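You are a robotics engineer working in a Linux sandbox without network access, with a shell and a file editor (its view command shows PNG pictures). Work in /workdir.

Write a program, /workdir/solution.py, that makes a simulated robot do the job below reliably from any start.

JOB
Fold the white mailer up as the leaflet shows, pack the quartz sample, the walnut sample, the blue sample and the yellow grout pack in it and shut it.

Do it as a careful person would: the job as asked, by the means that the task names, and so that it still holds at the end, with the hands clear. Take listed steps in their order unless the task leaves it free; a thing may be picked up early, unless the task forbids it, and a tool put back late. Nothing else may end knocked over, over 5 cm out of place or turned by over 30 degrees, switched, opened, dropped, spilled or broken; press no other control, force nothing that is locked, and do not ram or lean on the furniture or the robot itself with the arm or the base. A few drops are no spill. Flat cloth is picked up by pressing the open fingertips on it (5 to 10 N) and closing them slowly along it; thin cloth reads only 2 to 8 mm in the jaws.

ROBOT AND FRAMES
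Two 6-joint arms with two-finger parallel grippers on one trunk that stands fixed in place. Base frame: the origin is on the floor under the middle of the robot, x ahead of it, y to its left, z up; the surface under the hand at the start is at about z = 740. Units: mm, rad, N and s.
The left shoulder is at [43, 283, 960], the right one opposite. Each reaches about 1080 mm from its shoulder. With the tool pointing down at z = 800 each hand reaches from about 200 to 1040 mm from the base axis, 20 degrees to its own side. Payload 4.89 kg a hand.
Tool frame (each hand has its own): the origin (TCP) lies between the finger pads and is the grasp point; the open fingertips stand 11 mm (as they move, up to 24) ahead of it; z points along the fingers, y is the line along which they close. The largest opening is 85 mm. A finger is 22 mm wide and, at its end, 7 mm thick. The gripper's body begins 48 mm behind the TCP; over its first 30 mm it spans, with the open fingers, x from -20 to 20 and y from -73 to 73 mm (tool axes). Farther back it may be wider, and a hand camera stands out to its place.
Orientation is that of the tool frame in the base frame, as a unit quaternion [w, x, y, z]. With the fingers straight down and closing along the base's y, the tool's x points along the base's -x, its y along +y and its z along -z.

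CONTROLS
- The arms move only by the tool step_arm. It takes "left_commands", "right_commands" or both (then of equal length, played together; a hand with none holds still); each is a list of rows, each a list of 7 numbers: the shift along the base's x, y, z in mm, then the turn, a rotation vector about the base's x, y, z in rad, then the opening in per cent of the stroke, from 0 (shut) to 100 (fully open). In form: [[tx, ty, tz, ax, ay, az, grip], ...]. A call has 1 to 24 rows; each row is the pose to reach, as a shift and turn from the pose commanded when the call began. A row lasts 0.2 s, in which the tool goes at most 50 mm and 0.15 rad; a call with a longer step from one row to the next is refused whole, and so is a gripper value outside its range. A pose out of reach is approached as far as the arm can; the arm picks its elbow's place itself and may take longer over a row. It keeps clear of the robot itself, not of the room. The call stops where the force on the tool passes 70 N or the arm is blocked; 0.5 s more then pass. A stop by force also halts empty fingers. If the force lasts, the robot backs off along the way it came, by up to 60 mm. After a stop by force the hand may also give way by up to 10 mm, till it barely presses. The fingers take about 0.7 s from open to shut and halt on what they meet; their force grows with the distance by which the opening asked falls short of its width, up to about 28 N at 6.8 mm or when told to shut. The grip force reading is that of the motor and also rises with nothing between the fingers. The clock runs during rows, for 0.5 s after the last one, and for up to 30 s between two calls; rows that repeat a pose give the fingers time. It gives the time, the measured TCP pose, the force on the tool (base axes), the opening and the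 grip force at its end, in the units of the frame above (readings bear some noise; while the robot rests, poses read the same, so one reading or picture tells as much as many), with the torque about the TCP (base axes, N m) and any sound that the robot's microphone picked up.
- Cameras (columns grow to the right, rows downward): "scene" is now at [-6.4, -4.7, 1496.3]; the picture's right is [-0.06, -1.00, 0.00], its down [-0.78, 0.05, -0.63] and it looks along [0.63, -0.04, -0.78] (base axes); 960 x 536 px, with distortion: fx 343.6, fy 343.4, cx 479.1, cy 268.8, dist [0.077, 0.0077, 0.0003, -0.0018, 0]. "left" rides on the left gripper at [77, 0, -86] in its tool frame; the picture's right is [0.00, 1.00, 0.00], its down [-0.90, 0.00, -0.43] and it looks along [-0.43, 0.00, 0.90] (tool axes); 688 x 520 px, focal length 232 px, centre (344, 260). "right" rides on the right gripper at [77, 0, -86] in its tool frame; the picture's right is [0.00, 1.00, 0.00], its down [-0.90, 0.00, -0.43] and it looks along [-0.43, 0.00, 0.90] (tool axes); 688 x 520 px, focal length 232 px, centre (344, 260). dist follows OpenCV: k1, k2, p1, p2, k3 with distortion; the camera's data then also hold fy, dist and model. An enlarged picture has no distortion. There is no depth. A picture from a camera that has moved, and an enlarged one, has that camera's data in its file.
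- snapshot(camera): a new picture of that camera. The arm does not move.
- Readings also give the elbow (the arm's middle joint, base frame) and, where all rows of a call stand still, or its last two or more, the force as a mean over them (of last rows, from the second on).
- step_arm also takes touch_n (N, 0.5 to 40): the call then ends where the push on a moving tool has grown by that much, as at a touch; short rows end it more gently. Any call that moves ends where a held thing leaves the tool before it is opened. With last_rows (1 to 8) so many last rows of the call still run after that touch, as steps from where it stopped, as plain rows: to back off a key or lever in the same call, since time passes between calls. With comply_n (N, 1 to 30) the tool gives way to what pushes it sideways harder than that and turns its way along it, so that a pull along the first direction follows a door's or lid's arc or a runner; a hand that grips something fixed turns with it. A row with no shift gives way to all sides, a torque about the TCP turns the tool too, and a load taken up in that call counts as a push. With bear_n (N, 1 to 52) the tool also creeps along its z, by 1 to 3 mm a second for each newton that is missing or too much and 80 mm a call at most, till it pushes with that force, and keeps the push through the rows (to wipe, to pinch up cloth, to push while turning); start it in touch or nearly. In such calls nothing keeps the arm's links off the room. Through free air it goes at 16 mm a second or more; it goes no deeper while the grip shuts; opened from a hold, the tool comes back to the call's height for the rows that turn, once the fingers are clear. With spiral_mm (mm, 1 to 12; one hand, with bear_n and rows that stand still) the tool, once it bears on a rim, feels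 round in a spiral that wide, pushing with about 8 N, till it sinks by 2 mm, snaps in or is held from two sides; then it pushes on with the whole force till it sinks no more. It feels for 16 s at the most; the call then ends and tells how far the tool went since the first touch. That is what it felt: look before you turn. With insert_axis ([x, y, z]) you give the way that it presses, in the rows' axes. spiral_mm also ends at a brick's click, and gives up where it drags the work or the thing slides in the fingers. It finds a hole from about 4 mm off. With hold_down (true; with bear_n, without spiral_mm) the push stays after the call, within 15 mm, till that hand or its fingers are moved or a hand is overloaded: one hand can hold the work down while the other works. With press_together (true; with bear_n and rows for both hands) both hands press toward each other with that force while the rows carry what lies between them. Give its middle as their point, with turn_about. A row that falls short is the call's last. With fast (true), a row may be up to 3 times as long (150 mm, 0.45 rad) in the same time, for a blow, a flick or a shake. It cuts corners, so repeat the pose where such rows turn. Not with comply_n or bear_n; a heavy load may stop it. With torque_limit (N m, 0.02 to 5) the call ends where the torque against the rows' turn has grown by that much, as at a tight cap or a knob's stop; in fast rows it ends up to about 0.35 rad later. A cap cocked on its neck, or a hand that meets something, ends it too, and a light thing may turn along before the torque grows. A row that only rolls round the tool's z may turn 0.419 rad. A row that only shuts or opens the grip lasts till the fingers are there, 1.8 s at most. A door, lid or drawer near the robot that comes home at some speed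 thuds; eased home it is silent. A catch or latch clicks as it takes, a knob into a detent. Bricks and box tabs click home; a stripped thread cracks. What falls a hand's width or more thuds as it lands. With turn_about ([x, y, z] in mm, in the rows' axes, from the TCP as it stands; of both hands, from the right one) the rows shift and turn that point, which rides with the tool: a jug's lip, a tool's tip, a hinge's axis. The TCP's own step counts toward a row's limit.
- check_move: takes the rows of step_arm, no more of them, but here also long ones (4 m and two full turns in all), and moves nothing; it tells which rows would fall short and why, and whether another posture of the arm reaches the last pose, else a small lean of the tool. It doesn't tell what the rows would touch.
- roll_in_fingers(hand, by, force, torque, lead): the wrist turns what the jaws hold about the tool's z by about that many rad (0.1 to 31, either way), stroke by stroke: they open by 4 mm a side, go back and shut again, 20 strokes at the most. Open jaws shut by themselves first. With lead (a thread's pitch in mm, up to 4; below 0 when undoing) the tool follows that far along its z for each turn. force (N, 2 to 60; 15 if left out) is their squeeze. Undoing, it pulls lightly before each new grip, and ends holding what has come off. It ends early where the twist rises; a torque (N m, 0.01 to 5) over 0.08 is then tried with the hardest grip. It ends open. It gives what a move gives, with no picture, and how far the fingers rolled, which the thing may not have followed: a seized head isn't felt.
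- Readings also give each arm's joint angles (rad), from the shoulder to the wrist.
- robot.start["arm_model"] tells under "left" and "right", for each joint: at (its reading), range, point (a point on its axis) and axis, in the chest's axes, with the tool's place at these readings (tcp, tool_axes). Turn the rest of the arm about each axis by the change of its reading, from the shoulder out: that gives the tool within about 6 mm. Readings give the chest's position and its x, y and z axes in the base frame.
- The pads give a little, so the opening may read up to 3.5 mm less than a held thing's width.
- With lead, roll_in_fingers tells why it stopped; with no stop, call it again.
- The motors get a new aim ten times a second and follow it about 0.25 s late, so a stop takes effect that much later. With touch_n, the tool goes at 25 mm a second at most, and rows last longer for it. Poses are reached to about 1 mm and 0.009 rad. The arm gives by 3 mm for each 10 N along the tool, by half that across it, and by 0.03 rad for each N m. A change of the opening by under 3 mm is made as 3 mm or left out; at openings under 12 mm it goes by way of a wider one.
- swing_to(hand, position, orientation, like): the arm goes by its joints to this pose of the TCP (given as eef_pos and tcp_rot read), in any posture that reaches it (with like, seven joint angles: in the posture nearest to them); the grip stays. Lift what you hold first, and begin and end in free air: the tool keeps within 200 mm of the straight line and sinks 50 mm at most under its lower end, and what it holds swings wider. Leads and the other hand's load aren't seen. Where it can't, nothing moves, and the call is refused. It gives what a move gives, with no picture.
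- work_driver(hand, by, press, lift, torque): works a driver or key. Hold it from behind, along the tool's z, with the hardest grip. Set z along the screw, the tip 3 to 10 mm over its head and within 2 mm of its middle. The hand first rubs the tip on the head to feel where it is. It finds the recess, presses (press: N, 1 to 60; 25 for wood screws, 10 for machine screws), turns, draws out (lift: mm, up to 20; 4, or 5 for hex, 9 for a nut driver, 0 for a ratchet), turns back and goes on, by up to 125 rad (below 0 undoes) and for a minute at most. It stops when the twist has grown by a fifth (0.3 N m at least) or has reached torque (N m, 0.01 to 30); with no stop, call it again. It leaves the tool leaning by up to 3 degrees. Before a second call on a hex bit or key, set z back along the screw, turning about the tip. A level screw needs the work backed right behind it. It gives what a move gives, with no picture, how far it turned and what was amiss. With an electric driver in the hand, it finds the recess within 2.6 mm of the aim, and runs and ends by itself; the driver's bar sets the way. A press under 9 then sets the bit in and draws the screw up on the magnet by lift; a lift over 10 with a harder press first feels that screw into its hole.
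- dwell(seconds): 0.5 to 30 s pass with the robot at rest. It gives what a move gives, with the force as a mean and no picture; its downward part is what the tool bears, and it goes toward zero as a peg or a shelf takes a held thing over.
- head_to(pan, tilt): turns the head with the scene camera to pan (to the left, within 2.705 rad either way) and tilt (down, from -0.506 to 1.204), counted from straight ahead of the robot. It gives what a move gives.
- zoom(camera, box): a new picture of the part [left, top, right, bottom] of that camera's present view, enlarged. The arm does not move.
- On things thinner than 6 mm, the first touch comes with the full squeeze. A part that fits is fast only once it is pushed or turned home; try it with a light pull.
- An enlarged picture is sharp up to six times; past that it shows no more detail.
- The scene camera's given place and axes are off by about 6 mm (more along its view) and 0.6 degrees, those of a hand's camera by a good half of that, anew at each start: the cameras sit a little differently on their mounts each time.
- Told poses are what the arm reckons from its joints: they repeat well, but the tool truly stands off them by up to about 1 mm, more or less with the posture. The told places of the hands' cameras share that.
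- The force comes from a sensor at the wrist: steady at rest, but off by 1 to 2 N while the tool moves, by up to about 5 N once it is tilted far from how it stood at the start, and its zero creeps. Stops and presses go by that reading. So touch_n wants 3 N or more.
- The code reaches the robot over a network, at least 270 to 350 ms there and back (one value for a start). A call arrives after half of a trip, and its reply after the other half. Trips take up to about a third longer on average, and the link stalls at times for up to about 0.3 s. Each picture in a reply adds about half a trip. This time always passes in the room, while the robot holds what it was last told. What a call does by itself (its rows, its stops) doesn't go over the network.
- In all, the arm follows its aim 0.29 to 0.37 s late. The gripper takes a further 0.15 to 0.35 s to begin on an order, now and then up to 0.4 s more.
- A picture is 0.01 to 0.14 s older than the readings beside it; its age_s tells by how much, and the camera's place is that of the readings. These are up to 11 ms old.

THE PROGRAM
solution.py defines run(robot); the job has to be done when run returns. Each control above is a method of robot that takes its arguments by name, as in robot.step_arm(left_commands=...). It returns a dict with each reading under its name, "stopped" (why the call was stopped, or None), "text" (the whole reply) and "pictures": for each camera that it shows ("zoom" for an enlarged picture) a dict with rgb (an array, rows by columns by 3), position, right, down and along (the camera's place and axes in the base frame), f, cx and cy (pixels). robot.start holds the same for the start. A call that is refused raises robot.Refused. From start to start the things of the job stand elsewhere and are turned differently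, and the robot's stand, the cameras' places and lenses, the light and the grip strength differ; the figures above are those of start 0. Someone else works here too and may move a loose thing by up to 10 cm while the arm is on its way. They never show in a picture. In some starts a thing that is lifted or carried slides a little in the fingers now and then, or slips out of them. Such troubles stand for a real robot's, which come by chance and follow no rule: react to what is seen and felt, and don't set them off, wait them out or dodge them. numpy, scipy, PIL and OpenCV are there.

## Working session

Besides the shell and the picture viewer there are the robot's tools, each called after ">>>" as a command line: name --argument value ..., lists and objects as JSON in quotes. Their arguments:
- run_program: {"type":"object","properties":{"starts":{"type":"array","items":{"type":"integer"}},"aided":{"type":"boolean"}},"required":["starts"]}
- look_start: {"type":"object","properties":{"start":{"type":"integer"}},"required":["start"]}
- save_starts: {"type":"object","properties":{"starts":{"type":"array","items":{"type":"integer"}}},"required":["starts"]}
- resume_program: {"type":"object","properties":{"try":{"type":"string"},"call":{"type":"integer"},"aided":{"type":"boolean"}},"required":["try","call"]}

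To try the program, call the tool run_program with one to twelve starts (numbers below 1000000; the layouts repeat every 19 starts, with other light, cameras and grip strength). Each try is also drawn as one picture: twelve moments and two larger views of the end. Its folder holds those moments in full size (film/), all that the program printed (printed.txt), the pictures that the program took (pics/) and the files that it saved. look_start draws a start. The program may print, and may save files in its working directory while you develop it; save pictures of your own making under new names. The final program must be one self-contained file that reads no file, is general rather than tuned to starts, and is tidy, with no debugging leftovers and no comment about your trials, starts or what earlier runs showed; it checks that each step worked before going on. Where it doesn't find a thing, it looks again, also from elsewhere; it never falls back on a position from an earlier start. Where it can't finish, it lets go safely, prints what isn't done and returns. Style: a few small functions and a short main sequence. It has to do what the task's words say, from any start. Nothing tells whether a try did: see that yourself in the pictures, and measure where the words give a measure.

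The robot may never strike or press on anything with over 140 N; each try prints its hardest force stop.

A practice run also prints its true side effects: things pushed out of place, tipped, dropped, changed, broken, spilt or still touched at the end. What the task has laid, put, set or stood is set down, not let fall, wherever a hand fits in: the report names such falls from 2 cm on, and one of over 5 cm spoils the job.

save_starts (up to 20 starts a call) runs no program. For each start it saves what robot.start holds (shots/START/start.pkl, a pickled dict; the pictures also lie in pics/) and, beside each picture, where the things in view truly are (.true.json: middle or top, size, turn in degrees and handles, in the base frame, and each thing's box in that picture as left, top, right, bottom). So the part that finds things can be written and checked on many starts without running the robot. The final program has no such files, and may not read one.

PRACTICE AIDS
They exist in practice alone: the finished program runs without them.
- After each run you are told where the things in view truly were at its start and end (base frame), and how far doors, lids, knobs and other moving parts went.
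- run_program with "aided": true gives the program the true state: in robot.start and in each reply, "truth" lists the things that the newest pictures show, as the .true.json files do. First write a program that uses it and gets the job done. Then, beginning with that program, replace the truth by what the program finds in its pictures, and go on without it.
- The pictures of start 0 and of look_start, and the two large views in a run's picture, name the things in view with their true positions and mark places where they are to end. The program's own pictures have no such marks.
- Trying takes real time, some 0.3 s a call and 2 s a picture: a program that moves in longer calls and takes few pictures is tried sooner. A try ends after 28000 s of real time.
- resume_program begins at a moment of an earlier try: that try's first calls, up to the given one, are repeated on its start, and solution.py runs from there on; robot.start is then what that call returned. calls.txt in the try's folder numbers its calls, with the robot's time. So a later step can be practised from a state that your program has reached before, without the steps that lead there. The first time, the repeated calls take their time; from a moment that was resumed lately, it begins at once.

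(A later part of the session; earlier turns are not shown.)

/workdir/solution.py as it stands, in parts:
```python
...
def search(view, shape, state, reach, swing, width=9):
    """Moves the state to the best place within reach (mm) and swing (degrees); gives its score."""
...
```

```bash
cd /workdir; head -20 runs/052_start322/calls.txt | cut -c1-200; for d in runs/052_*; do echo $d $(ls $d/pics | grep png | sed 's/.png//; s/_zoom/z/; s/_scene/s/; s/_right/R/; s/_left/L/' | tr '\n' ' '); done; grep -n "^def \|^class " solution.py
```

```text
1 3.5 s step_arm
2 4.8 s head_to
3 5.2 s snapshot
4 5.7 s zoom
5 15.9 s step_arm
6 17.2 s dwell
7 17.5 s snapshot
8 18.0 s snapshot
9 21.5 s step_arm
10 22.8 s dwell
11 23.2 s snapshot
12 23.7 s snapshot
13 27.5 s step_arm
14 27.8 s zoom
15 29.9 s zoom
16 30.4 s zoom
17 34.5 s step_arm
18 34.8 s snapshot
19 36.6 s step_arm
20 38.6 s step_arm
runs/052_start313 000L 000R 000s 004s 005z 009L 010R 014L 015R 018z 019z 020z 023L 035z 037L 050z 059z 074z 082z 083z 109z 123z 136z 149z 162z 175z 190z 212z 218z 241z 248z 249z 251L 261z 262z 264L 274z 275z 277R 287z 288z 290R 301z 312z 323z 331z 343z
runs/052_start314 000L 000R 000s 004s 005z 009L 010R 014L 015R 018z 019z 020z 023L 035z 038L 050z 060z 068z 083z 090z 091z 117z 130z 143z 156z 169z 182z 196z 203z 226z 249z 255z 256z 259L 268z 269z 271L 281z 282z 284R 295z 296z 298R 310z 320z 331z 340z 352z
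runs/052_start315 000L 000R 000s 004s 005z 009L 010R 014L 015R 018z 019z 020z 023R 036z 039L 051z 060z 068z 082z 090z 091z 117z 130z 143z 156z 169z 182z 196z 218z 225z 247z 253z 254z 256L 267z 268z 271L 280z 281z 283R 293z 294z 296R 308z 319z 329z 338z 350z
runs/052_start316 000L 000R 000s 003s 004z 008L 009R 013L 014R 017z 018z 019z 022R 034z 037R 052z 062z 077z 084z 085z 111z 124z 138z 151z 163z 176z 191z 197z 223z 246z 252z 253z 255L 265z 266z 268L 278z 279z 281R 291z 292z 294R 306z 316z 327z 336z 348z
runs/052_start317 000L 000R 000s 004s 005z 009L 010R 014L 015R 018z 019z 020z 023L 035z 038L 050z 059z 074z 082z 083z 109z 123z 136z 149z 162z 175z 190z 196z 221z 244z 250z 251z 253L 263z 264z 266L 276z 277z 279R 288z 289z 291R 302z 313z 324z 332z 344z
runs/052_start318 000L 000R 000s 004s 005z 009L 010R 014L 015R 018z 019z 020z 023R 036z 039L 051z 053R 065z 074z 088z 096z 097z 123z 136z 149z 162z 175z 187z 202z 209z 233z 256z 262z 263z 265L 275z 276z 278L 287z 288z 291R 296z 297z 299R 310z 311z 313R 323z 334z 345z 354z 366z
runs/052_start319 000L 000R 000s 004s 005z 009L 010R 014L 015R 018z 019z 020z 023L 035z 037R 050z 053R 066z 076z 084z 097z 105z 106z 131z 144z 157z 169z 182z 194z 209z 232z 258z 265z 266z 268L 278z 279z 281L 291z 292z 294R 304z 305z 307R 319z 330z 340z 349z 361z
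runs/052_start320 000L 000R 000s 003s 004z 008L 009R 013L 014R 017z 018z 019z 022L 034z 037L 049z 058z 066z 080z 088z 089z 115z 128z 141z 154z 167z 179z 194z 217z 240z 247z 248z 250L 260z 261z 263L 272z 273z 276R 285z 286z 288R 300z 311z 322z 330z 342z
runs/052_start321 000L 000R 000s 003s 004z 008L 009R 013L 014R 017z 018z 019z 022L 034z 037L 049z 052R 065z 068R 079z 087z 101z 109z 110z 135z 148z 161z 173z 186z 198z 213z 219z 243z 265z 272z 273z 275L 285z 286z 288L 297z 298z 301R 310z 311z 313R 325z 336z 347z 355z 367z
runs/052_start322 000L 000R 000s 003s 004z 008L 009R 013L 014R 017z 018z 019z 022L 034z 036R 048z 051R 064z 074z 089z 097z 098z 123z 137z 150z 163z 175z 188z 203z 209z 234z 257z 263z 264z 266L 276z 277z 279L 289z 290z 292R 301z 302z 305R 315z 316z 322z 325R 335z 341z 352z 363z 371z 383z
runs/052_start326 000L 000R 000s 004s 005z 009L 010R 014L 015R 018z 019z 020z 023L 035z 038R 050z 052R 066z 076z 083z 097z 105z 106z 131z 144z 157z 170z 183z 195z 210z 217z 242z 264z 271z 272z 274L 284z 285z 287L 296z 297z 299R 309z 310z 312R 323z 334z 344z 353z 365z
runs/052_start327 000L 000R 000s 004s 005z 009L 010R 014L 015R 018z 019z 020z 023L 027z 029R 042z 045R 057z 067z 082z 089z 090z 116z 129z 142z 155z 168z 181z 196z 202z 226z 250z 257z 258z 260L 271z 272z 274L 285z 286z 288R 297z 298z 300R 310z 321z 332z 340z 352z
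20:class Failed(Exception):
24:def vec(*parts):
28:def unit(v):
32:def sin(a):
36:def cos(a):
40:def turn(axis, a):
46:def blank_panels():
81:def within(outline, points):
89:def rim(outline, spacing=5):
106:def hangs_on(name, other):
110:def stand(state):
115:class Mailer:
160:class Solid:
168:class Sample(Solid):
184:class TableEdge(Solid):
202:class View:
232:def placed(shape, state, edges):
237:def outline_in(view, rows):
246:def contrast(view, image, rows, width):
253:def search(view, shape, state, reach, swing, width=9):
268:def scan(view, box, name, reach):
287:def lid_is_down(view, box):
295:def match(view, image, rows, reach):
306:def fit(views, shape, state, slack, reaches=(9, 6, 4, 3, 2)):
334:def find_edge(view, beyond):
347:class Plan:
381:class Blocked(Exception):
385:def tool(z, x):
395:def tip_ahead(grip):
400:def rotvec(R):
404:def between(a, b, f):
408:class Rig:
515:def shifted(waypoint, by):
519:def backed(waypoint, by):
523:def touching(point, normal, R):
528:def leaning(s, lean):
533:def sideways(s):
538:def gate(s, R=UPRIGHT, grip=0, z=130):
543:def home(g, s):
548:def way_to(s, goal, z=110):
554:def way_home(g, s):
567:def park(g, sides=SIDES):
576:def back_out(g):
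588:def press_down(g, s, u, v, R, grip, depth):
595:def clamp(g, s):
599:def hold_aside(g, s):
605:def corners(box):
609:def measure(g, box, names):
623:def find_again(g, names):
630:def look(g, names=()):
644:def ensure(g, what, done, step, names=(), tries=3):
658:def find_blank(g):
684:def edge_v(g, u=0):
695:def find_samples(g, wanted):
711:def grasp(g, sample, state, extra):
718:def close_look(g, s, sample, state):
731:def pick(g, s, sample, state):
748:def set_down(g, sample, s, places, R, clear):
760:def side_of(g, state):
764:def free_spot(g, plan, sample, state, least):
775:def make_room(g):
797:def pack(g, sample, u, clear):
828:def overbend(g, name, goal, first):
834:def sweep(start, end, by=12):
838:def drag_spot(g, s):
847:def drag(g, x):
862:def bring_to_edge(g, overhang):
870:def on_wall(e, u, a, R, r=55):
876:def fold_front(g, s=1):
895:def under_tuck(s, a):
902:def raise_lid(g, s=1):
930:def push_back_wall(g, s, most, seconds):
945:def fold_back(g, s=1):
951:def flap_push(s, crease, e, a, r, R, clear=0):
957:def fold_ear(g, s, e):
978:def stand_walls(g, s=-1):
988:def astride(s, inner, outer, z):
993:def raise_side(g, s):
1011:def roll_side(g, s):
1020:def squeeze_side(g, s):
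1025:def press_side(g, s):
1035:def fold_side(g, s):
1056:def slide_box(g, x, y):
1067:def place_box(g, y=0):
1074:def on_tuck(u, lid, tuck, d):
1080:def round_tuck(s, tuck, grip):
1085:def take_tuck(g, s):
1091:def leave_tuck(g, s, tuck):
1096:def fold_wing(g, s):
1114:def stop_behind(g, s):
1123:def bend_tuck(g, s=1):
1132:def over_corner(s, lid, tuck, d, clear=0):
1142:def on_lid(s, lid, d, lean):
1148:def shut_lid(g, s=1):
1168:def fold_to(g, what, names, least, step):
1174:def form_box(g):
1192:def fill_box(g):
1199:def shut_box(g):
1207:def run(robot):
```

```bash
cd /workdir; sed -n '/^def pick/,$p' solution.py | head -420
```

```text
def pick(g, s, sample, state):
    """Takes the sample up; a carton is squeezed a little more each time, just till it is held."""
    state = close_look(g, s, sample, state)
    around = grasp(g, sample, state, 17)
    g.move(s, [shifted(around, z * Z) for z in (45, 22, 22)])
    if g.move(s, [around], step=5, touch_n=8):
        raise Blocked('a finger met something')
    for squeeze in (2, 3, 4, 5, 6, 7) if sample is YELLOW else (11,):
        g.move(s, [grasp(g, sample, state, 4)] * 2 + [grasp(g, sample, state, -squeeze)] * 4)
        if g.reply[HAND[s] + '_grip_force'] > 6:
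            break
    g.carrier = s
    g.move(s, [shifted(g.here(s), 28 * Z)], step=10)
    if not g.holds(s) or abs(g.width(s) + 1.5 - sample.size[1]) > 4.5:
        raise Blocked('it is not in the fingers')


def set_down(g, sample, s, places, R, clear):
    """Carries the sample by the places, lowers it from the height clear till it stands, and lets go."""
    (u, v, _), grip = places[-1], g.aim[s][2]
    g.move(s, [(vec(*place), R, grip) for place in (*places, (u, v, clear))], step=25)
    if not g.holds(s):
        raise Blocked('it has left the fingers')
    g.move(s, [(vec(u, v, -1), R, grip)], step=3, touch_n=5)
    g.carrier = None
    free = (g.here(s)[0], R, (sample.size[1] + 7) / .85)
    g.move(s, [free] * 3 + [shifted(free, 30 * Z), (vec(u, v, 100), *free[1:])], step=15)


def side_of(g, state):
    return -1 if state['y'] > g.box['y'] else 1


def free_spot(g, plan, sample, state, least):
    """The nearest bare place for the sample that is at least so far to its side."""
    x, y = plan.cells[..., 0], plan.cells[..., 1]
    R, o = stand(state)
    own = (abs((plan.cells - o) @ R)[..., :2] < sample.size[:2] / 2 + 18).all(-1)
    bare = plan.share(plan.wood | own, (135, 105), 0)
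    out = y * np.sign(state['y']) - least - 33
    cost = np.hypot(x - o[0], y - o[1]) + 5000 * (1 - bare) + 1e4 * ((out < 0) | (out > 45) | (x < g.edge['x'] + 100))
    return defaultdict(float, x=x.flat[cost.argmin()], y=y.flat[cost.argmin()], yaw=0)


def make_room(g):
    """Puts aside those samples that lie where the blank or the hands have to go."""
    for _ in range(10):
        found, plan = find_samples(g, SAMPLES)
        if len(found) < len(SAMPLES):
            raise Failed(' and '.join(f'the {sample.name}' for sample in SAMPLES if sample not in found) + ' not found')
        least = {sample: max(345, np.sign(state['y']) * g.box['y'] + 285) for sample, state in found.items()}
        near = [sample for sample, state in found.items() if least[sample] > abs(
            placed(sample, state, sample.edges(state, 0 * U))[:, 0, 1]).min()]
        if not near:
            return
        sample = max(near, key=lambda n: abs(found[n]['y']))
        s = side_of(g, found[sample])
        spot, R, _ = grasp(g, sample, free_spot(g, plan, sample, found[sample], least[sample]), 0)
        try:
            pick(g, s, sample, found[sample])
            set_down(g, sample, s, [spot + 28 * Z], R, 24)
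        except Blocked:
            back_out(g)
    raise Failed('the samples could not be moved out of the way')


def pack(g, sample, u, clear):
    """Lays the sample in the box at u; the box first makes way if the hand has no room beside it.
    Gives False where the sample slipped from the fingers into the box."""
    over_box = False
    for _ in range(5):
        state = find_samples(g, [sample])[0].get(sample)
        if not state and over_box:
            return False
        if not state:
            raise Failed(f'the {sample.name} not found')
        s = side_of(g, state)
        place_box(g, s * max(0, 260 + s * state['y']))
        try:
            pick(g, s, sample, state)
            set_down(g, sample, s, [(s * 200, -8, 35), (s * 190, -8, 102), (u, 2, 100), (u, 6, 90)], PACKING, clear)
        except Blocked:
            over_box = np.linalg.norm(g.here(s)[0][:2]) < 125
            back_out(g)
            look(g)
        else:
            look(g)
            return True
    raise Failed(f'the {sample.name} could not be packed')


# ---------------------------------------------------------------- folding
# A crease that was held at some angle springs back to about REST of it, so each is bent past its place.

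REST = .585


def overbend(g, name, goal, first):
    """How far to bend a crease so that it rests at the goal: first, then more by what it fell short."""
    g.bent[name] = min(g.bent[name] + (goal - g.box[name]) / REST, first + 14) if g.box[name] > 45 and name in g.bent else first
    return g.bent[name]


def sweep(start, end, by=12):
    return np.linspace(start, end, int(abs(end - start) / by) + 2)


def drag_spot(g, s):
    """Where shut fingers can press on the card, over the table and clear of what stands up."""
    if g.box['outer', s] > 45:
        return vec(s * 70, 0, 0), sideways(s)
    if g.box['wall', 1] > 45:
        return vec(s * 228, 25, 0), sideways(s)
    return vec(s * 145, 22 * (g.box['wall', -1] > 45), 0), UPRIGHT


def drag(g, x):
    """Slides the blank with both hands till it lies square before the robot at x."""
    (M, o), goal = stand(g.box), vec(x, 0, TABLE)
    shift, swing = 1.15 * M.T @ (goal - o), 1.15 * (g.edge['yaw'] - g.box['yaw'])

    def finger(s, f, z):
        T, (spot, R) = turn(Z, f * swing), drag_spot(g, s)
        return T @ spot + z * Z + f * shift, T @ R, 0
    g.go({s: way_to(s, finger(s, 0, 12)) for s in SIDES})
    g.go({s: [finger(s, 0, -3)] for s in SIDES}, step=4)
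    g.go({s: [finger(s, f, -3) for f in np.linspace(0, 1, 7)[1:]] for s in SIDES}, step=6)
    g.go({s: [finger(s, 1, z) for z in (12, 130)] for s in SIDES}, step=20)
    g.box.update(x=x, y=0, yaw=g.edge['yaw'])


def bring_to_edge(g, overhang):
    """Lays the blank so that the table's edge runs along v = overhang."""
    x = g.edge['x'] - overhang
    ensure(g, 'the blank could not be brought to the edge of the table',
           lambda: abs(g.box['x'] - x) < 6 and abs(g.box['y']) < 12 and abs(g.box['yaw'] - g.edge['yaw']) < 2.2,
           lambda: drag(g, x), tries=5)


def on_wall(e, u, a, R, r=55):
    """Shut fingers on the outer face of the front or back wall, r from its crease, as it stands at a."""
    out, normal = vec(0, e * cos(a), sin(a)), vec(0, e * sin(a), -cos(a))
    return touching(vec(u, e * 66.5, 1.5) + r * out + 1.5 * normal, normal, R)


def fold_front(g, s=1):
    """Lifts the front wall from below, where it overhangs the table."""
    R, now = tool((0, sin(30), -cos(30)), s * U), g.box['wall', -1]
    most = overbend(g, ('wall', -1), 88, 159)

    def push(a):
        if a >= 60:
            return on_wall(-1, s * 70, a, R, 59 if a < 100 else 55)
        end = vec(s * 70, -66.5, 1.5) + 73 * vec(0, -cos(a), sin(a)) + 1.5 * vec(0, -sin(a), -cos(a))
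        return end + 14 * R[:, 2] + 7 * vec(0, -cos(30), -sin(30)), R, 0
    press_down(g, -s, -s * 38, 30, UPRIGHT, 100, 8)
    start = max(now - 15, 0)
    g.move(s, way_to(s, shifted(push(start), -15 * V), 130))
    g.move(s, [push(a) for a in sweep(start, most)], step=6)
    g.dwell(4)
    g.move(s, [push(a) for a in sweep(most, 70, 20)] + [shifted(push(70), vec(0, -10, 60))], step=10)
    g.box.update({('wall', -1): 88, ('ear', -1, -1): -15, ('ear', 1, -1): -15})


def under_tuck(s, a):
    """Shut fingers under the side of the tuck flap, as the back wall and the lid stand at a."""
    R, normal = leaning(s, np.interp(a, (80, 130), (52, 25))), vec(0, sin(a), -cos(a))
    side = vec(s * np.interp(a, (80, 130), (92, 82)), 66.5 + 216 * cos(a), 1.5 + 216 * sin(a))
    return touching(side + 20 * R[:, 2] + (1.5 + 20 * max(0, -normal @ R[:, 2])) * normal, normal, R)


def raise_lid(g, s=1):
    """Rocks the blank on the table's edge to get a finger under the lid, and swings that up."""
    R = leaning(s, 52)

    def rocked(held, a):
        T, pivot = turn(U, a), edge_v(g) * V
        return pivot + T @ (held[0] - pivot), T @ held[1], held[2]
    bring_to_edge(g, -10)
    if g.box['wall', 1] - g.box['tip'] < 12:
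        g.move(s, [(vec(s * 240, 280, 100), R, 0), (vec(s * 125, 280, 60), R, 0), (vec(s * 125, 280, 12), R, 0)])
        press_down(g, -s, -s * 10, 5, sideways(-s), 80, 2)
        held = g.here(-s)
        g.move(-s, [rocked(held, a) for a in (3, 6, 9, 12)])
        g.move(s, [(vec(s * 76, 280, 12), R, 0)], step=15)
        g.move(-s, [rocked(held, a) for a in (9, 6, 3, 0)] + [shifted(held, -2 * Z)])
        g.move(s, [under_tuck(s, a) for a in (10, 20, 30, 45, 60, 75, 60, 45, 30, 18)], step=15)
        park(g, [-s])
        start = 30
    else:
        start = max(g.box['wall', 1] - 10, 8)
        g.move(s, [shifted(under_tuck(s, start), vec(s * u, 0, z)) for u, z in ((180, 80), (60, 0), (0, 0))])
    hold_aside(g, -s)
    g.move(s, [under_tuck(s, a) for a in sweep(start, 138, 15)], step=15)
    g.dwell(3)
    g.move(s, [under_tuck(s, a) for a in sweep(138, 60, 15)] + [shifted(under_tuck(s, 60), s * 200 * U)], step=20)
    g.box.update({('wall', 1): 72, 'tip': 0})


def push_back_wall(g, s, most, seconds):
    """Pushes the back wall forward from behind, with fingers that lean clear of the lid."""
    def push(a):
        lean = np.interp(a, (90, 140), (48, 25))
        R = turn(V, s * np.interp(a, (90, 140), (35, 10))) @ tool((0, -sin(lean), -cos(lean)), s * U)
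        return on_wall(1, s * 55, a, R)
    start = g.box['wall', 1] - 12
    way = [(vec(s * 270, 150, 110), *push(start)[1:]), shifted(push(start), vec(s * 120, 35, 10)), shifted(push(start), 15 * V)]
    g.move(s, way)
    g.move(s, [push(a) for a in sweep(start, most)], step=6)
    g.dwell(seconds)
    g.move(s, [push(a) for a in sweep(most, start, 20)], step=10)
    g.move(s, way[::-1])


def fold_back(g, s=1):
    hold_aside(g, -s)
    push_back_wall(g, s, overbend(g, ('wall', 1), 88, 159), 4)
    g.box.update({('wall', 1): 88, ('ear', -1, 1): -15, ('ear', 1, 1): -15})


def flap_push(s, crease, e, a, r, R, clear=0):
    """Shut fingers on a flap of the front or back, r from its upright crease, as it stands at a."""
    normal = s * U * sin(a) + e * V * cos(a)
    return touching(crease + r * (s * U * cos(a) - e * V * sin(a)) + (1.5 + clear) * normal, normal, R)


def fold_ear(g, s, e):
    name = 'ear', s, e
    start, most = min(g.box[name] - 8, 60), overbend(g, name, 85, 148)

    def push(a, clear=0):
        R = leaning(s, 50 if e > 0 else np.interp(a, (20, 80, 130), (0, 30, 40)))
        z = 16 if e > 0 else np.interp(a, (60, 110), (42, 18))
        return flap_push(s, vec(s * 105, e * 67, z), e, a, 48, R, clear)
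    clamp(g, -s)
    if e > 0:
        near = push(start, 14)
        g.move(s, [(vec(s * 280, near[0][1] + 20, 100), *near[1:]), shifted(near, s * 60 * U), near])
    else:
        g.move(s, way_to(s, push(start, 28 if start < 20 else 10)))
    g.move(s, [push(a) for a in sweep(start, most, 20)], step=8)
    g.dwell(4)
    g.move(s, [push(a) for a in sweep(most, 65, 20)], step=10)
    g.move(s, [shifted(push(65), vec(s * u, 0, z)) for u, z in ((50, 30), (130, 90))])
    g.box.update({name: 85, ('wall', e): min(g.box['wall', e], 82)})


def stand_walls(g, s=-1):
    """Folding the ears leaves the walls leaning outward; this pushes them upright again."""
    clamp(g, -s)
    g.move(s, way_to(s, on_wall(-1, s * 70, min(g.box['wall', -1] - 15, 60), UPRIGHT)))
    g.move(s, [on_wall(-1, s * 70, a, UPRIGHT) for a in (75, 93, 93, 70)], step=6)
    park(g, [s])
    push_back_wall(g, s, 93, .5)
    g.box.update(dict.fromkeys(WALLS, 88))


def astride(s, inner, outer, z):
    """Fingers that point down with their faces at these distances from the middle, on the side s."""
    return vec(s * (inner + outer) / 2, 0, z), UPRIGHT, (outer - inner) / .85


def raise_side(g, s):
    """Lifts the side from below, at the corner that overhangs the table, and takes it between the fingers."""
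    R, corner = tool((-s * sin(35), -sin(12), -cos(35)), -V), np.clip(edge_v(g, s * 260) - 28, -52, -40)

    def push(a):
        out, normal = vec(s * cos(a), 0, sin(a)), vec(s * sin(a), 0, -cos(a))
        end = vec(s * 108.3, np.interp(a, (25, 75), (corner, 0)), 1.5) + 152 * out + 1.5 * normal
        if a < 35:
            return end + 16 * R[:, 2] + 8 * vec(s * cos(35), 0, -sin(35)), R, 0
        return touching(end - 22 * out, normal, R)
    below = shifted(push(0), s * 20 * U)
    g.move(s, way_to(s, shifted(below, 35 * Z)))
    if g.move(s, [below], step=5, touch_n=10):
        raise Blocked('the corner lies over the table')
    g.move(s, [push(a) for a in (0, 5, 10, 20, 33, 45, 60, 75, 88)], step=9)
    g.move(s, [astride(s, 121, 121 + w, 133) for w in (0, 15, 30, 45, 60, 72, 72)])


def roll_side(g, s):
    """Turns the inner wall over the ears with one finger, while the other keeps the outer wall up."""
    def roll(a, outer=None):
        inner = 105 - 58 * sin(a) + 1.5 * cos(a) + 7 * (a < 90)
        return astride(s, inner, outer or inner + 72, 76 + 58 * cos(a) + 1.5 * sin(a))
    g.move(s, [roll(a) for a in range(0, 91, 15)] + [roll(105, 117), roll(120, 112), roll(130, 111)], step=6)
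    g.move(s, [astride(s, 64, 111, 26), astride(s, 70, 111, 16)], step=5)


def squeeze_side(g, s):
    g.move(s, [astride(s, u, 110.5, 16) for u in (75, 80, 85, 90, 95, 100, 100)] + [astride(s, 104.5, 104.5, 16)] * 3)
    g.move(s, [astride(s, 72, 116, 16)] * 3)


def press_side(g, s):
    """Presses the inner wall down from above. Gives whether it stood there."""
    g.move(s, [astride(s, 72, 116, 95)] + [astride(s, 101, 101, 95)] * 3 + [astride(s, 101, 101, 82)], step=20)
    g.move(s, [astride(s, 101, 101, 68)], step=4)
    g.dwell(4)
    felt = g.reply[HAND[s] + '_ft_force'][2] > 8
    g.move(s, [astride(s, 101, 101, 95)], step=10)
    return felt


def fold_side(g, s):
    """Rolls the side over the ears, then squeezes and presses it till both tabs have clicked home."""
    bring_to_edge(g, -10)
    clamp(g, -s)
    raise_side(g, s)
    g.clicks = 0
    roll_side(g, s)
    for _ in range(3):
        for _ in range(3):
            squeeze_side(g, s)
            if g.clicks >= 2:
                break
        if not press_side(g, s) or g.clicks >= 2:
            break
        g.move(s, [astride(s, 72, 120, z) for z in (95, 95, 95, 16)], step=10)
    if g.clicks < 2:
        raise Failed(f'the {HAND[s]} wall does not lock')
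    g.box.update({(part, s): 90 for part in ('outer', 'top', 'inner')})
    g.box.update({name: 90 for name in (('ear', s, -1), ('ear', s, 1))} | dict.fromkeys(WALLS, 88.5))


def slide_box(g, x, y):
    """Slides the box by the side wall that leads."""
    s = side_of(g, {'y': y})
    around, held = (shifted(astride(s, 104.5 - half, 104.5 + half, 55), -12 * V) for half in (18, 0))
    g.move(s, way_to(s, around))
    g.move(s, [held] * 5)
    g.box.update(x=x, y=y, yaw=g.edge['yaw'])
    g.move(s, [held], step=8)
    g.move(s, [held] + [around] * 4)


def place_box(g, y=0):
    """Stands the folded box wholly on the table, at y."""
    x = max(560, g.edge['x'] + 80)
    ensure(g, 'the box could not be slid into place', lambda: np.hypot(g.box['x'] - x, g.box['y'] - y) < 20,
           lambda: slide_box(g, x, y))


def on_tuck(u, lid, tuck, d):
    """The point of the tuck flap that is d from its crease, the way out along it, and its outer normal."""
    out, normal = vec(0, -sin(lid + tuck), cos(lid + tuck)), vec(0, cos(lid + tuck), sin(lid + tuck))
    return vec(u, 66.5, 74.5) + 128.4 * vec(0, -sin(lid), cos(lid)) + d * out, out, normal


def round_tuck(s, tuck, grip):
    point, out, _ = on_tuck(s * 25, 0, tuck, 30)
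    return point, tool(-out, s * U), grip


def take_tuck(g, s):
    tuck = g.box['tuck']
    g.move(s, [backed(round_tuck(s, tuck, 70), by) for by in (68, 0)], step=30)
    g.move(s, [round_tuck(s, tuck, grip) for grip in (50, 30, 15, 0, 0, 0)])


def leave_tuck(g, s, tuck):
    free = round_tuck(s, tuck, 35)
    g.move(s, [free] * 3 + [backed(free, 70), gate(s, z=300)], step=30)


def fold_wing(g, s):
    """Bends a wing of the lid forward, while the other hand holds the lid by its tuck flap."""
    name, R = ('wing', s), leaning(s, 55)
    start, most = max(g.box[name] - 10, 0), overbend(g, name, 92, 158)

    def push(a, clear=0):
        return flap_push(s, vec(s * 97.3, 66.5, 150), 1, a, 45, R, clear)
    take_tuck(g, -s)
    near = push(start, 15)
    g.move(s, [(vec(s * 270, near[0][1], 170), R, 0), (vec(s * 220, near[0][1], 150), R, 0), near])
    g.move(s, [push(a) for a in sweep(start, most, 20)], step=8)
    g.dwell(4)
    g.move(s, [push(a) for a in sweep(most, 65, 20)] + [shifted(push(65), vec(s * 50, -20, 0))], step=12)
    g.move(s, [gate(s, z=150)])
    leave_tuck(g, -s, g.box['tuck'])
    g.box[name] = 92


def stop_behind(g, s):
    """Sets a finger behind the box, so that it cannot slide away. Gives the way there."""
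    R = tool((-s * .55, -.6, -.58), s * U)
    stop = touching(vec(s * 20, 68.5, 45), V, R)
    way = [(vec(s * 270, 110, 120), R, 0), shifted(stop, vec(s * 100, 25, 0)), shifted(stop, 15 * V), stop]
    g.move(s, way)
    return way


def bend_tuck(g, s=1):
    take_tuck(g, s)
    g.move(s, [round_tuck(s, a, 0) for a in sweep(g.box['tuck'], 72)], step=25)
    g.dwell(3)
    g.move(s, [round_tuck(s, a, 0) for a in sweep(72, 42)], step=25)
    leave_tuck(g, s, 42)
    g.box['tuck'] = 42


def over_corner(s, lid, tuck, d, clear=0):
    """Open fingers astride the tuck's crease: one on the tuck flap, d from it, one closing in on the lid."""
    lean = np.interp(lid + tuck, (90, 176), (-8, 24))
    across = vec(0, cos(lean), sin(lean))
    (point, _, normal), (crease, _, top) = on_tuck(0, lid, tuck, d), on_tuck(0, lid, 0, 0)
    point = point + (1.5 + clear + 7 * max(0, normal @ across)) * normal
    width = min((1.5 + (crease - point) @ top) / (across @ top) + 1.5 * max(0, 45 - lid) + 2 * clear, 80)
    return point + width / 2 * across, tool((0, sin(lean), -cos(lean)), s * U), width / .85


def on_lid(s, lid, d, lean):
    """Open fingers of which the back one lies on the lid, d from the tuck's crease."""
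    point, _, top = on_tuck(0, lid, 0, -d)
    return point + 1.5 * top - 34 * vec(0, cos(lean), sin(lean)), tool((0, sin(lean), -cos(lean)), s * U), 80


def shut_lid(g, s=1):
    """Curls the tuck flap and swings the lid down with it, so that it enters behind the front wall."""
    if g.box['lid'] > 80:
```

```bash
cd /workdir; cat > dev/verify_packs.py <<'EOF'
# verify_packs.py RUN -> /tmp/p0.png, /tmp/p1.png : the box after each packing attempt
import sys, glob, re
from PIL import Image, ImageDraw
rows=[]
for d in sorted(glob.glob(f'/workdir/runs/{sys.argv[1]}_start*')):
    num=lambda f:int(re.search(r'/(\d+)_\w+\.png',f).group(1))
    hands=[f for f in sorted(glob.glob(d+'/pics/*_right.png')+glob.glob(d+'/pics/*_left.png'),key=num) if num(f)>200]
    zooms=sorted(glob.glob(d+'/pics/*_zoom.png'),key=num)
    t=Image.new('RGB',(250*5,220))
    for k,h in enumerate(hands[:5]):
        i=Image.open(next(z for z in zooms if num(z)>num(h))).convert('RGB'); w,H=i.size
        t.paste(i.crop((int(w/2-.42*H),int(.26*H),int(w/2+.42*H),H)).resize((250,220),Image.LANCZOS),(250*k,0))
    ImageDraw.Draw(t).text((4,4),d.split('start')[-1],fill='black'); rows.append(t)
for p in (0,1):
    M=Image.new('RGB',(1250,220*6))
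    for k,t in enumerate(rows[6*p:6*p+6]): M.paste(t,(0,220*k))
    M.save(f'/tmp/p{p}.png')
EOF
python3 dev/verify_packs.py 052; sed -n '1168,1218p' solution.py; grep -n "open(\|truth\|pickle\|imwrite\|\.save" solution.py
```

```text
def fold_to(g, what, names, least, step):
    """Folds until the first of the named panels rests at the least angle or more."""
    ensure(g, f'the {what} does not stay folded', lambda: g.box[names[0]] > least, step, names)
    g.folded.add(names[0])


def form_box(g):
    front, back = ([('wall', e), ('ear', -1, e), ('ear', 1, e)] for e in SIDES)
    make_room(g)
    bring_to_edge(g, -108)
    fold_to(g, 'front wall', front, 82, lambda: fold_front(g))
    bring_to_edge(g, -10)
    make_room(g)
    fold_to(g, 'back wall', back, 60, lambda: raise_lid(g))
    fold_to(g, 'back wall', back, 82, lambda: fold_back(g))
    for s in (1, -1):
        for e in (1, -1):
            fold_to(g, f'{HAND[s]} ear', [('ear', s, e), *WALLS], 76, lambda: fold_ear(g, s, e))
    ensure(g, 'the walls do not stay upright', lambda: min(map(g.box.get, WALLS)) > 83, lambda: stand_walls(g), WALLS)
    for s in SIDES:
        ensure(g, f'the {HAND[s]} wall is not folded', lambda: g.box['outer', s] > 45, lambda: fold_side(g, s), WALLS)
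    place_box(g)


def fill_box(g):
    """Makes two stacks. Once something has slipped in, the hand feels its way down from the rim."""
    tidy = True
    for sample, u, clear in ((QUARTZ, -32, 27), (WALNUT, -32, 47), (BLUE, 32, 27), (YELLOW, 32, 45)):
        tidy &= pack(g, sample, u, clear if tidy else 88)


def shut_box(g):
    place_box(g)
    for s in SIDES:
        fold_to(g, f'{HAND[s]} wing', [('wing', s)], 86, lambda: fold_wing(g, s))
    fold_to(g, 'tuck flap', ['tuck'], 30, lambda: bend_tuck(g))
    ensure(g, 'the lid does not stay shut', lambda: g.box['lid'] > 80 and lid_is_down(g.seen, g.box), lambda: shut_lid(g))


def run(robot):
    g = Rig(robot)
    to_do = {find_blank: 'finding the blank', form_box: 'folding it up', fill_box: 'packing', shut_box: 'shutting the lid'}
    try:
        for step in list(to_do):
            step(g)
            del to_do[step]
    except (Failed, Blocked, robot.Refused) as why:
        print(f'Not done: {", ".join(to_do.values())} ({why}).')
        with suppress(Blocked, robot.Refused):
            back_out(g)
            park(g)
```

View /tmp/p0.png

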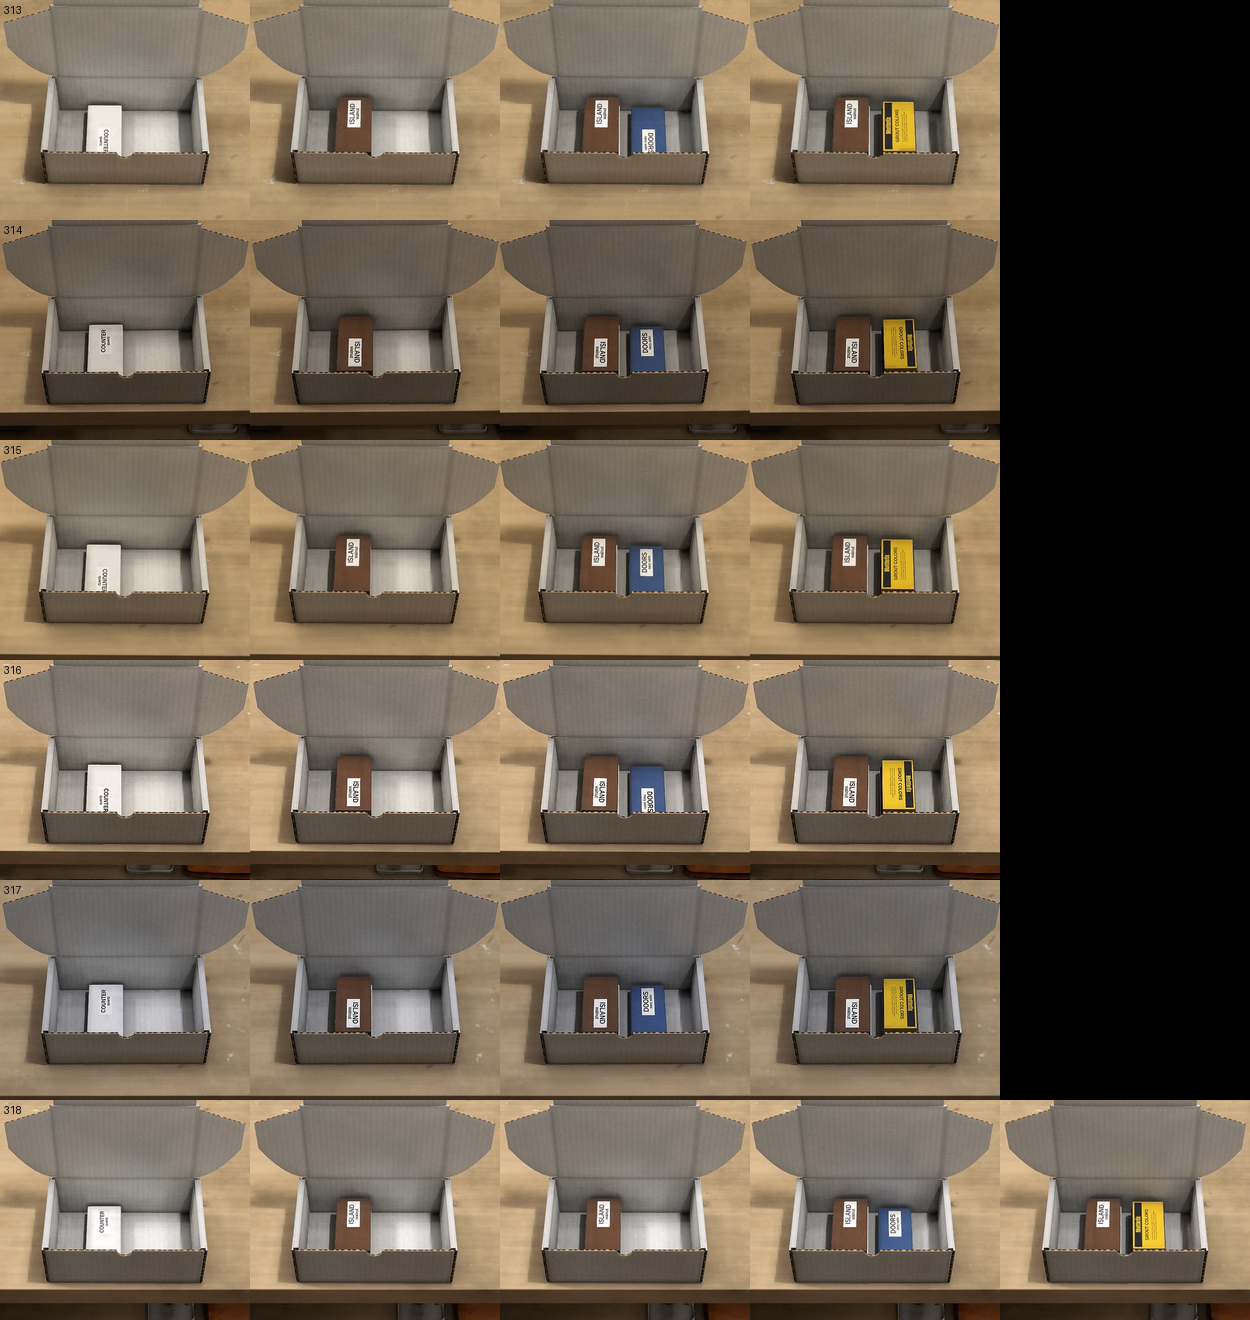

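View /tmp/p1.png

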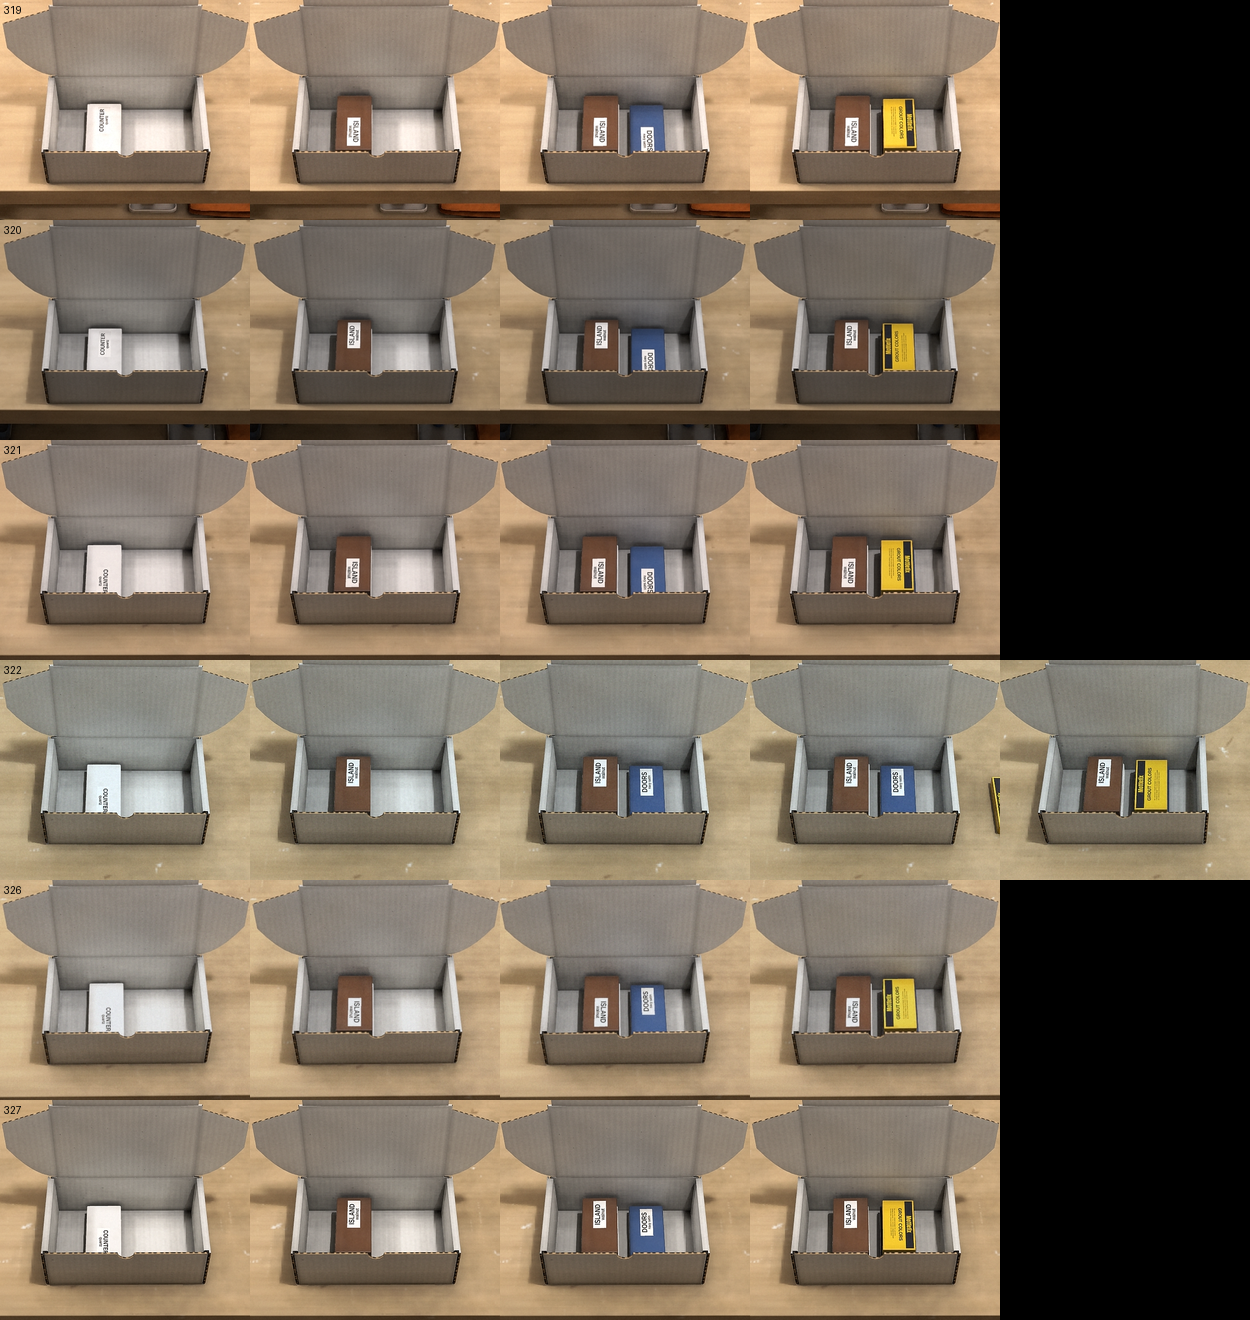

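```bash
cd /workdir; python3 - <<'EOF'
from PIL import Image, ImageDraw
sets={'318':['288_zoom','291_right','297_zoom','299_right'],'322':['302_zoom','305_right','316_zoom','325_right'],'327':['020_zoom','023_left','027_zoom','029_right']}
M=Image.new('RGB',(480*4,340*3))
for r,(s,fs) in enumerate(sets.items()):
    for c,f in enumerate(fs):
        i=Image.open(f'runs/052_start{s}/pics/{f}.png').convert('RGB'); i.thumbnail((480,340))
        ImageDraw.Draw(i).text((4,4),s+' '+f,fill='red'); M.paste(i,(480*c,340*r))
M.save('/tmp/r.png')
EOF
for s in 318 322 327; do echo == $s; grep -n "snapshot" runs/052_start$s/calls.txt | tr '\n' ';'; echo; done; sed -n 15,28p runs/052_start327/calls.txt; sed -n 245,256p runs/052_start318/calls.txt;  sed -n '718,730p' solution.py
```

```text
== 318
3:3 5.7 s snapshot;7:7 18.2 s snapshot;8:8 18.7 s snapshot;11:11 23.7 s snapshot;12:12 24.1 s snapshot;18:18 35.5 s snapshot;30:30 61.3 s snapshot;41:41 84.4 s snapshot;219:219 659.3 s snapshot;231:231 687.5 s snapshot;243:243 714.8 s snapshot;251:251 728.3 s snapshot;264:264 758.0 s snapshot;
== 322
3:3 5.2 s snapshot;7:7 17.5 s snapshot;8:8 18.0 s snapshot;11:11 23.2 s snapshot;12:12 23.7 s snapshot;18:18 34.8 s snapshot;29:29 56.9 s snapshot;40:40 79.1 s snapshot;221:221 677.2 s snapshot;233:233 707.6 s snapshot;245:245 734.7 s snapshot;257:257 762.7 s snapshot;276:276 804.3 s snapshot;
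== 327
3:3 5.9 s snapshot;7:7 17.6 s snapshot;8:8 18.1 s snapshot;11:11 23.3 s snapshot;12:12 23.7 s snapshot;18:18 35.5 s snapshot;23:23 45.7 s snapshot;34:34 69.3 s snapshot;214:214 668.0 s snapshot;227:227 699.5 s snapshot;240:240 729.9 s snapshot;252:252 758.5 s snapshot;
15 30.5 s zoom
16 31.1 s zoom
17 35.2 s step_arm
18 35.5 s snapshot
19 38.3 s step_arm
20 40.7 s step_arm
21 41.0 s zoom
22 45.4 s step_arm
23 45.7 s snapshot
24 47.6 s step_arm
25 49.6 s step_arm
26 51.8 s step_arm
27 53.3 s step_arm
28 55.5 s step_arm
245 718.3 s step_arm
246 720.8 s step_arm
247 723.1 s step_arm
248 723.4 s zoom
249 724.2 s zoom
250 728.0 s step_arm
251 728.3 s snapshot
252 730.1 s step_arm
253 732.1 s step_arm
254 734.2 s step_arm
255 735.8 s step_arm
256 741.5 s step_arm
def close_look(g, s, sample, state):
    """The sample's state as the hand's camera sees it from above."""
    above, seen = grasp(g, sample, state, 30), defaultdict(float, state)
    g.move(s, [shifted(above, z * Z - 32 * above[1][:, 0] * (1, 1, 0)) for z in (150, 65)])
    view = g.hand_view(s)
    score = search(view, sample, seen, 24, 12, 4)
    fit([view], sample, seen, {'x': 10, 'y': 10, 'z': 5, 'yaw': 6}, (8, 6, 5))
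    seen['z'] = 0
    if score < .6 or np.linalg.norm(stand(seen)[1] - stand(state)[1]) > 20:
        raise Blocked('it is no longer there')
    return seen
```

View /tmp/r.png

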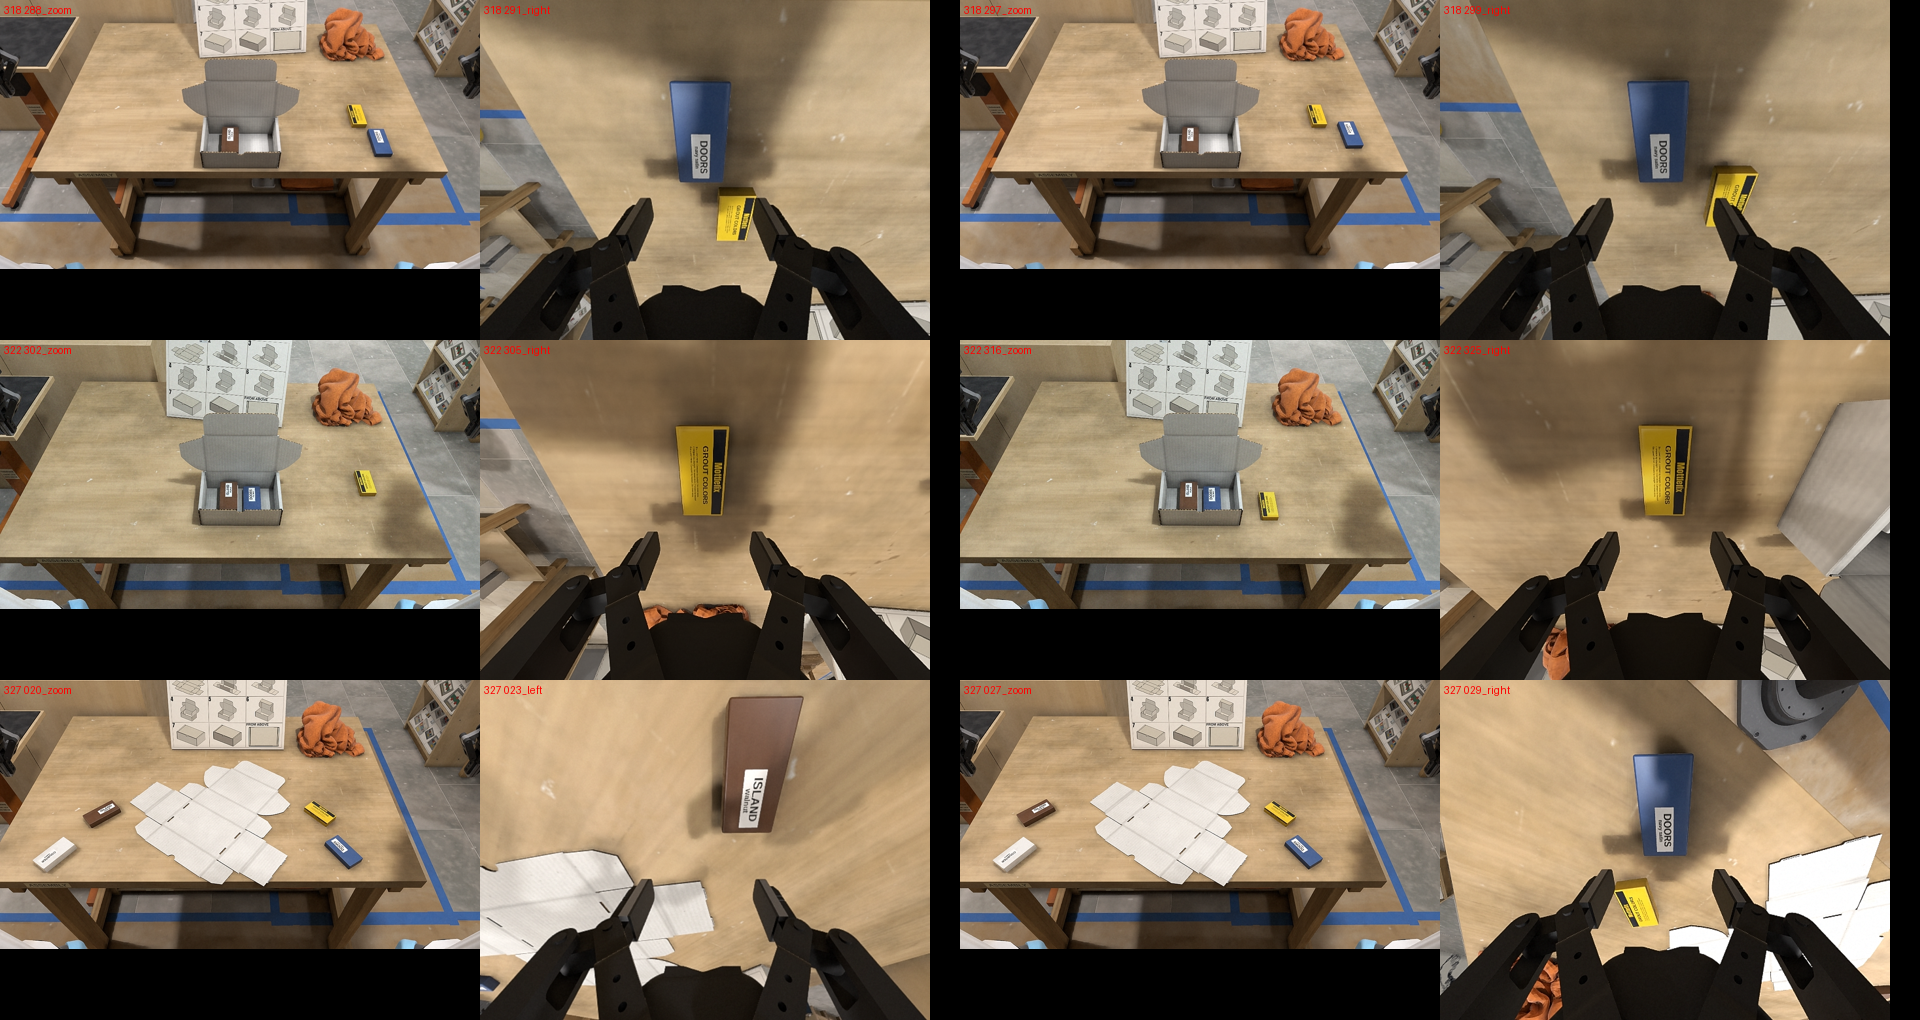

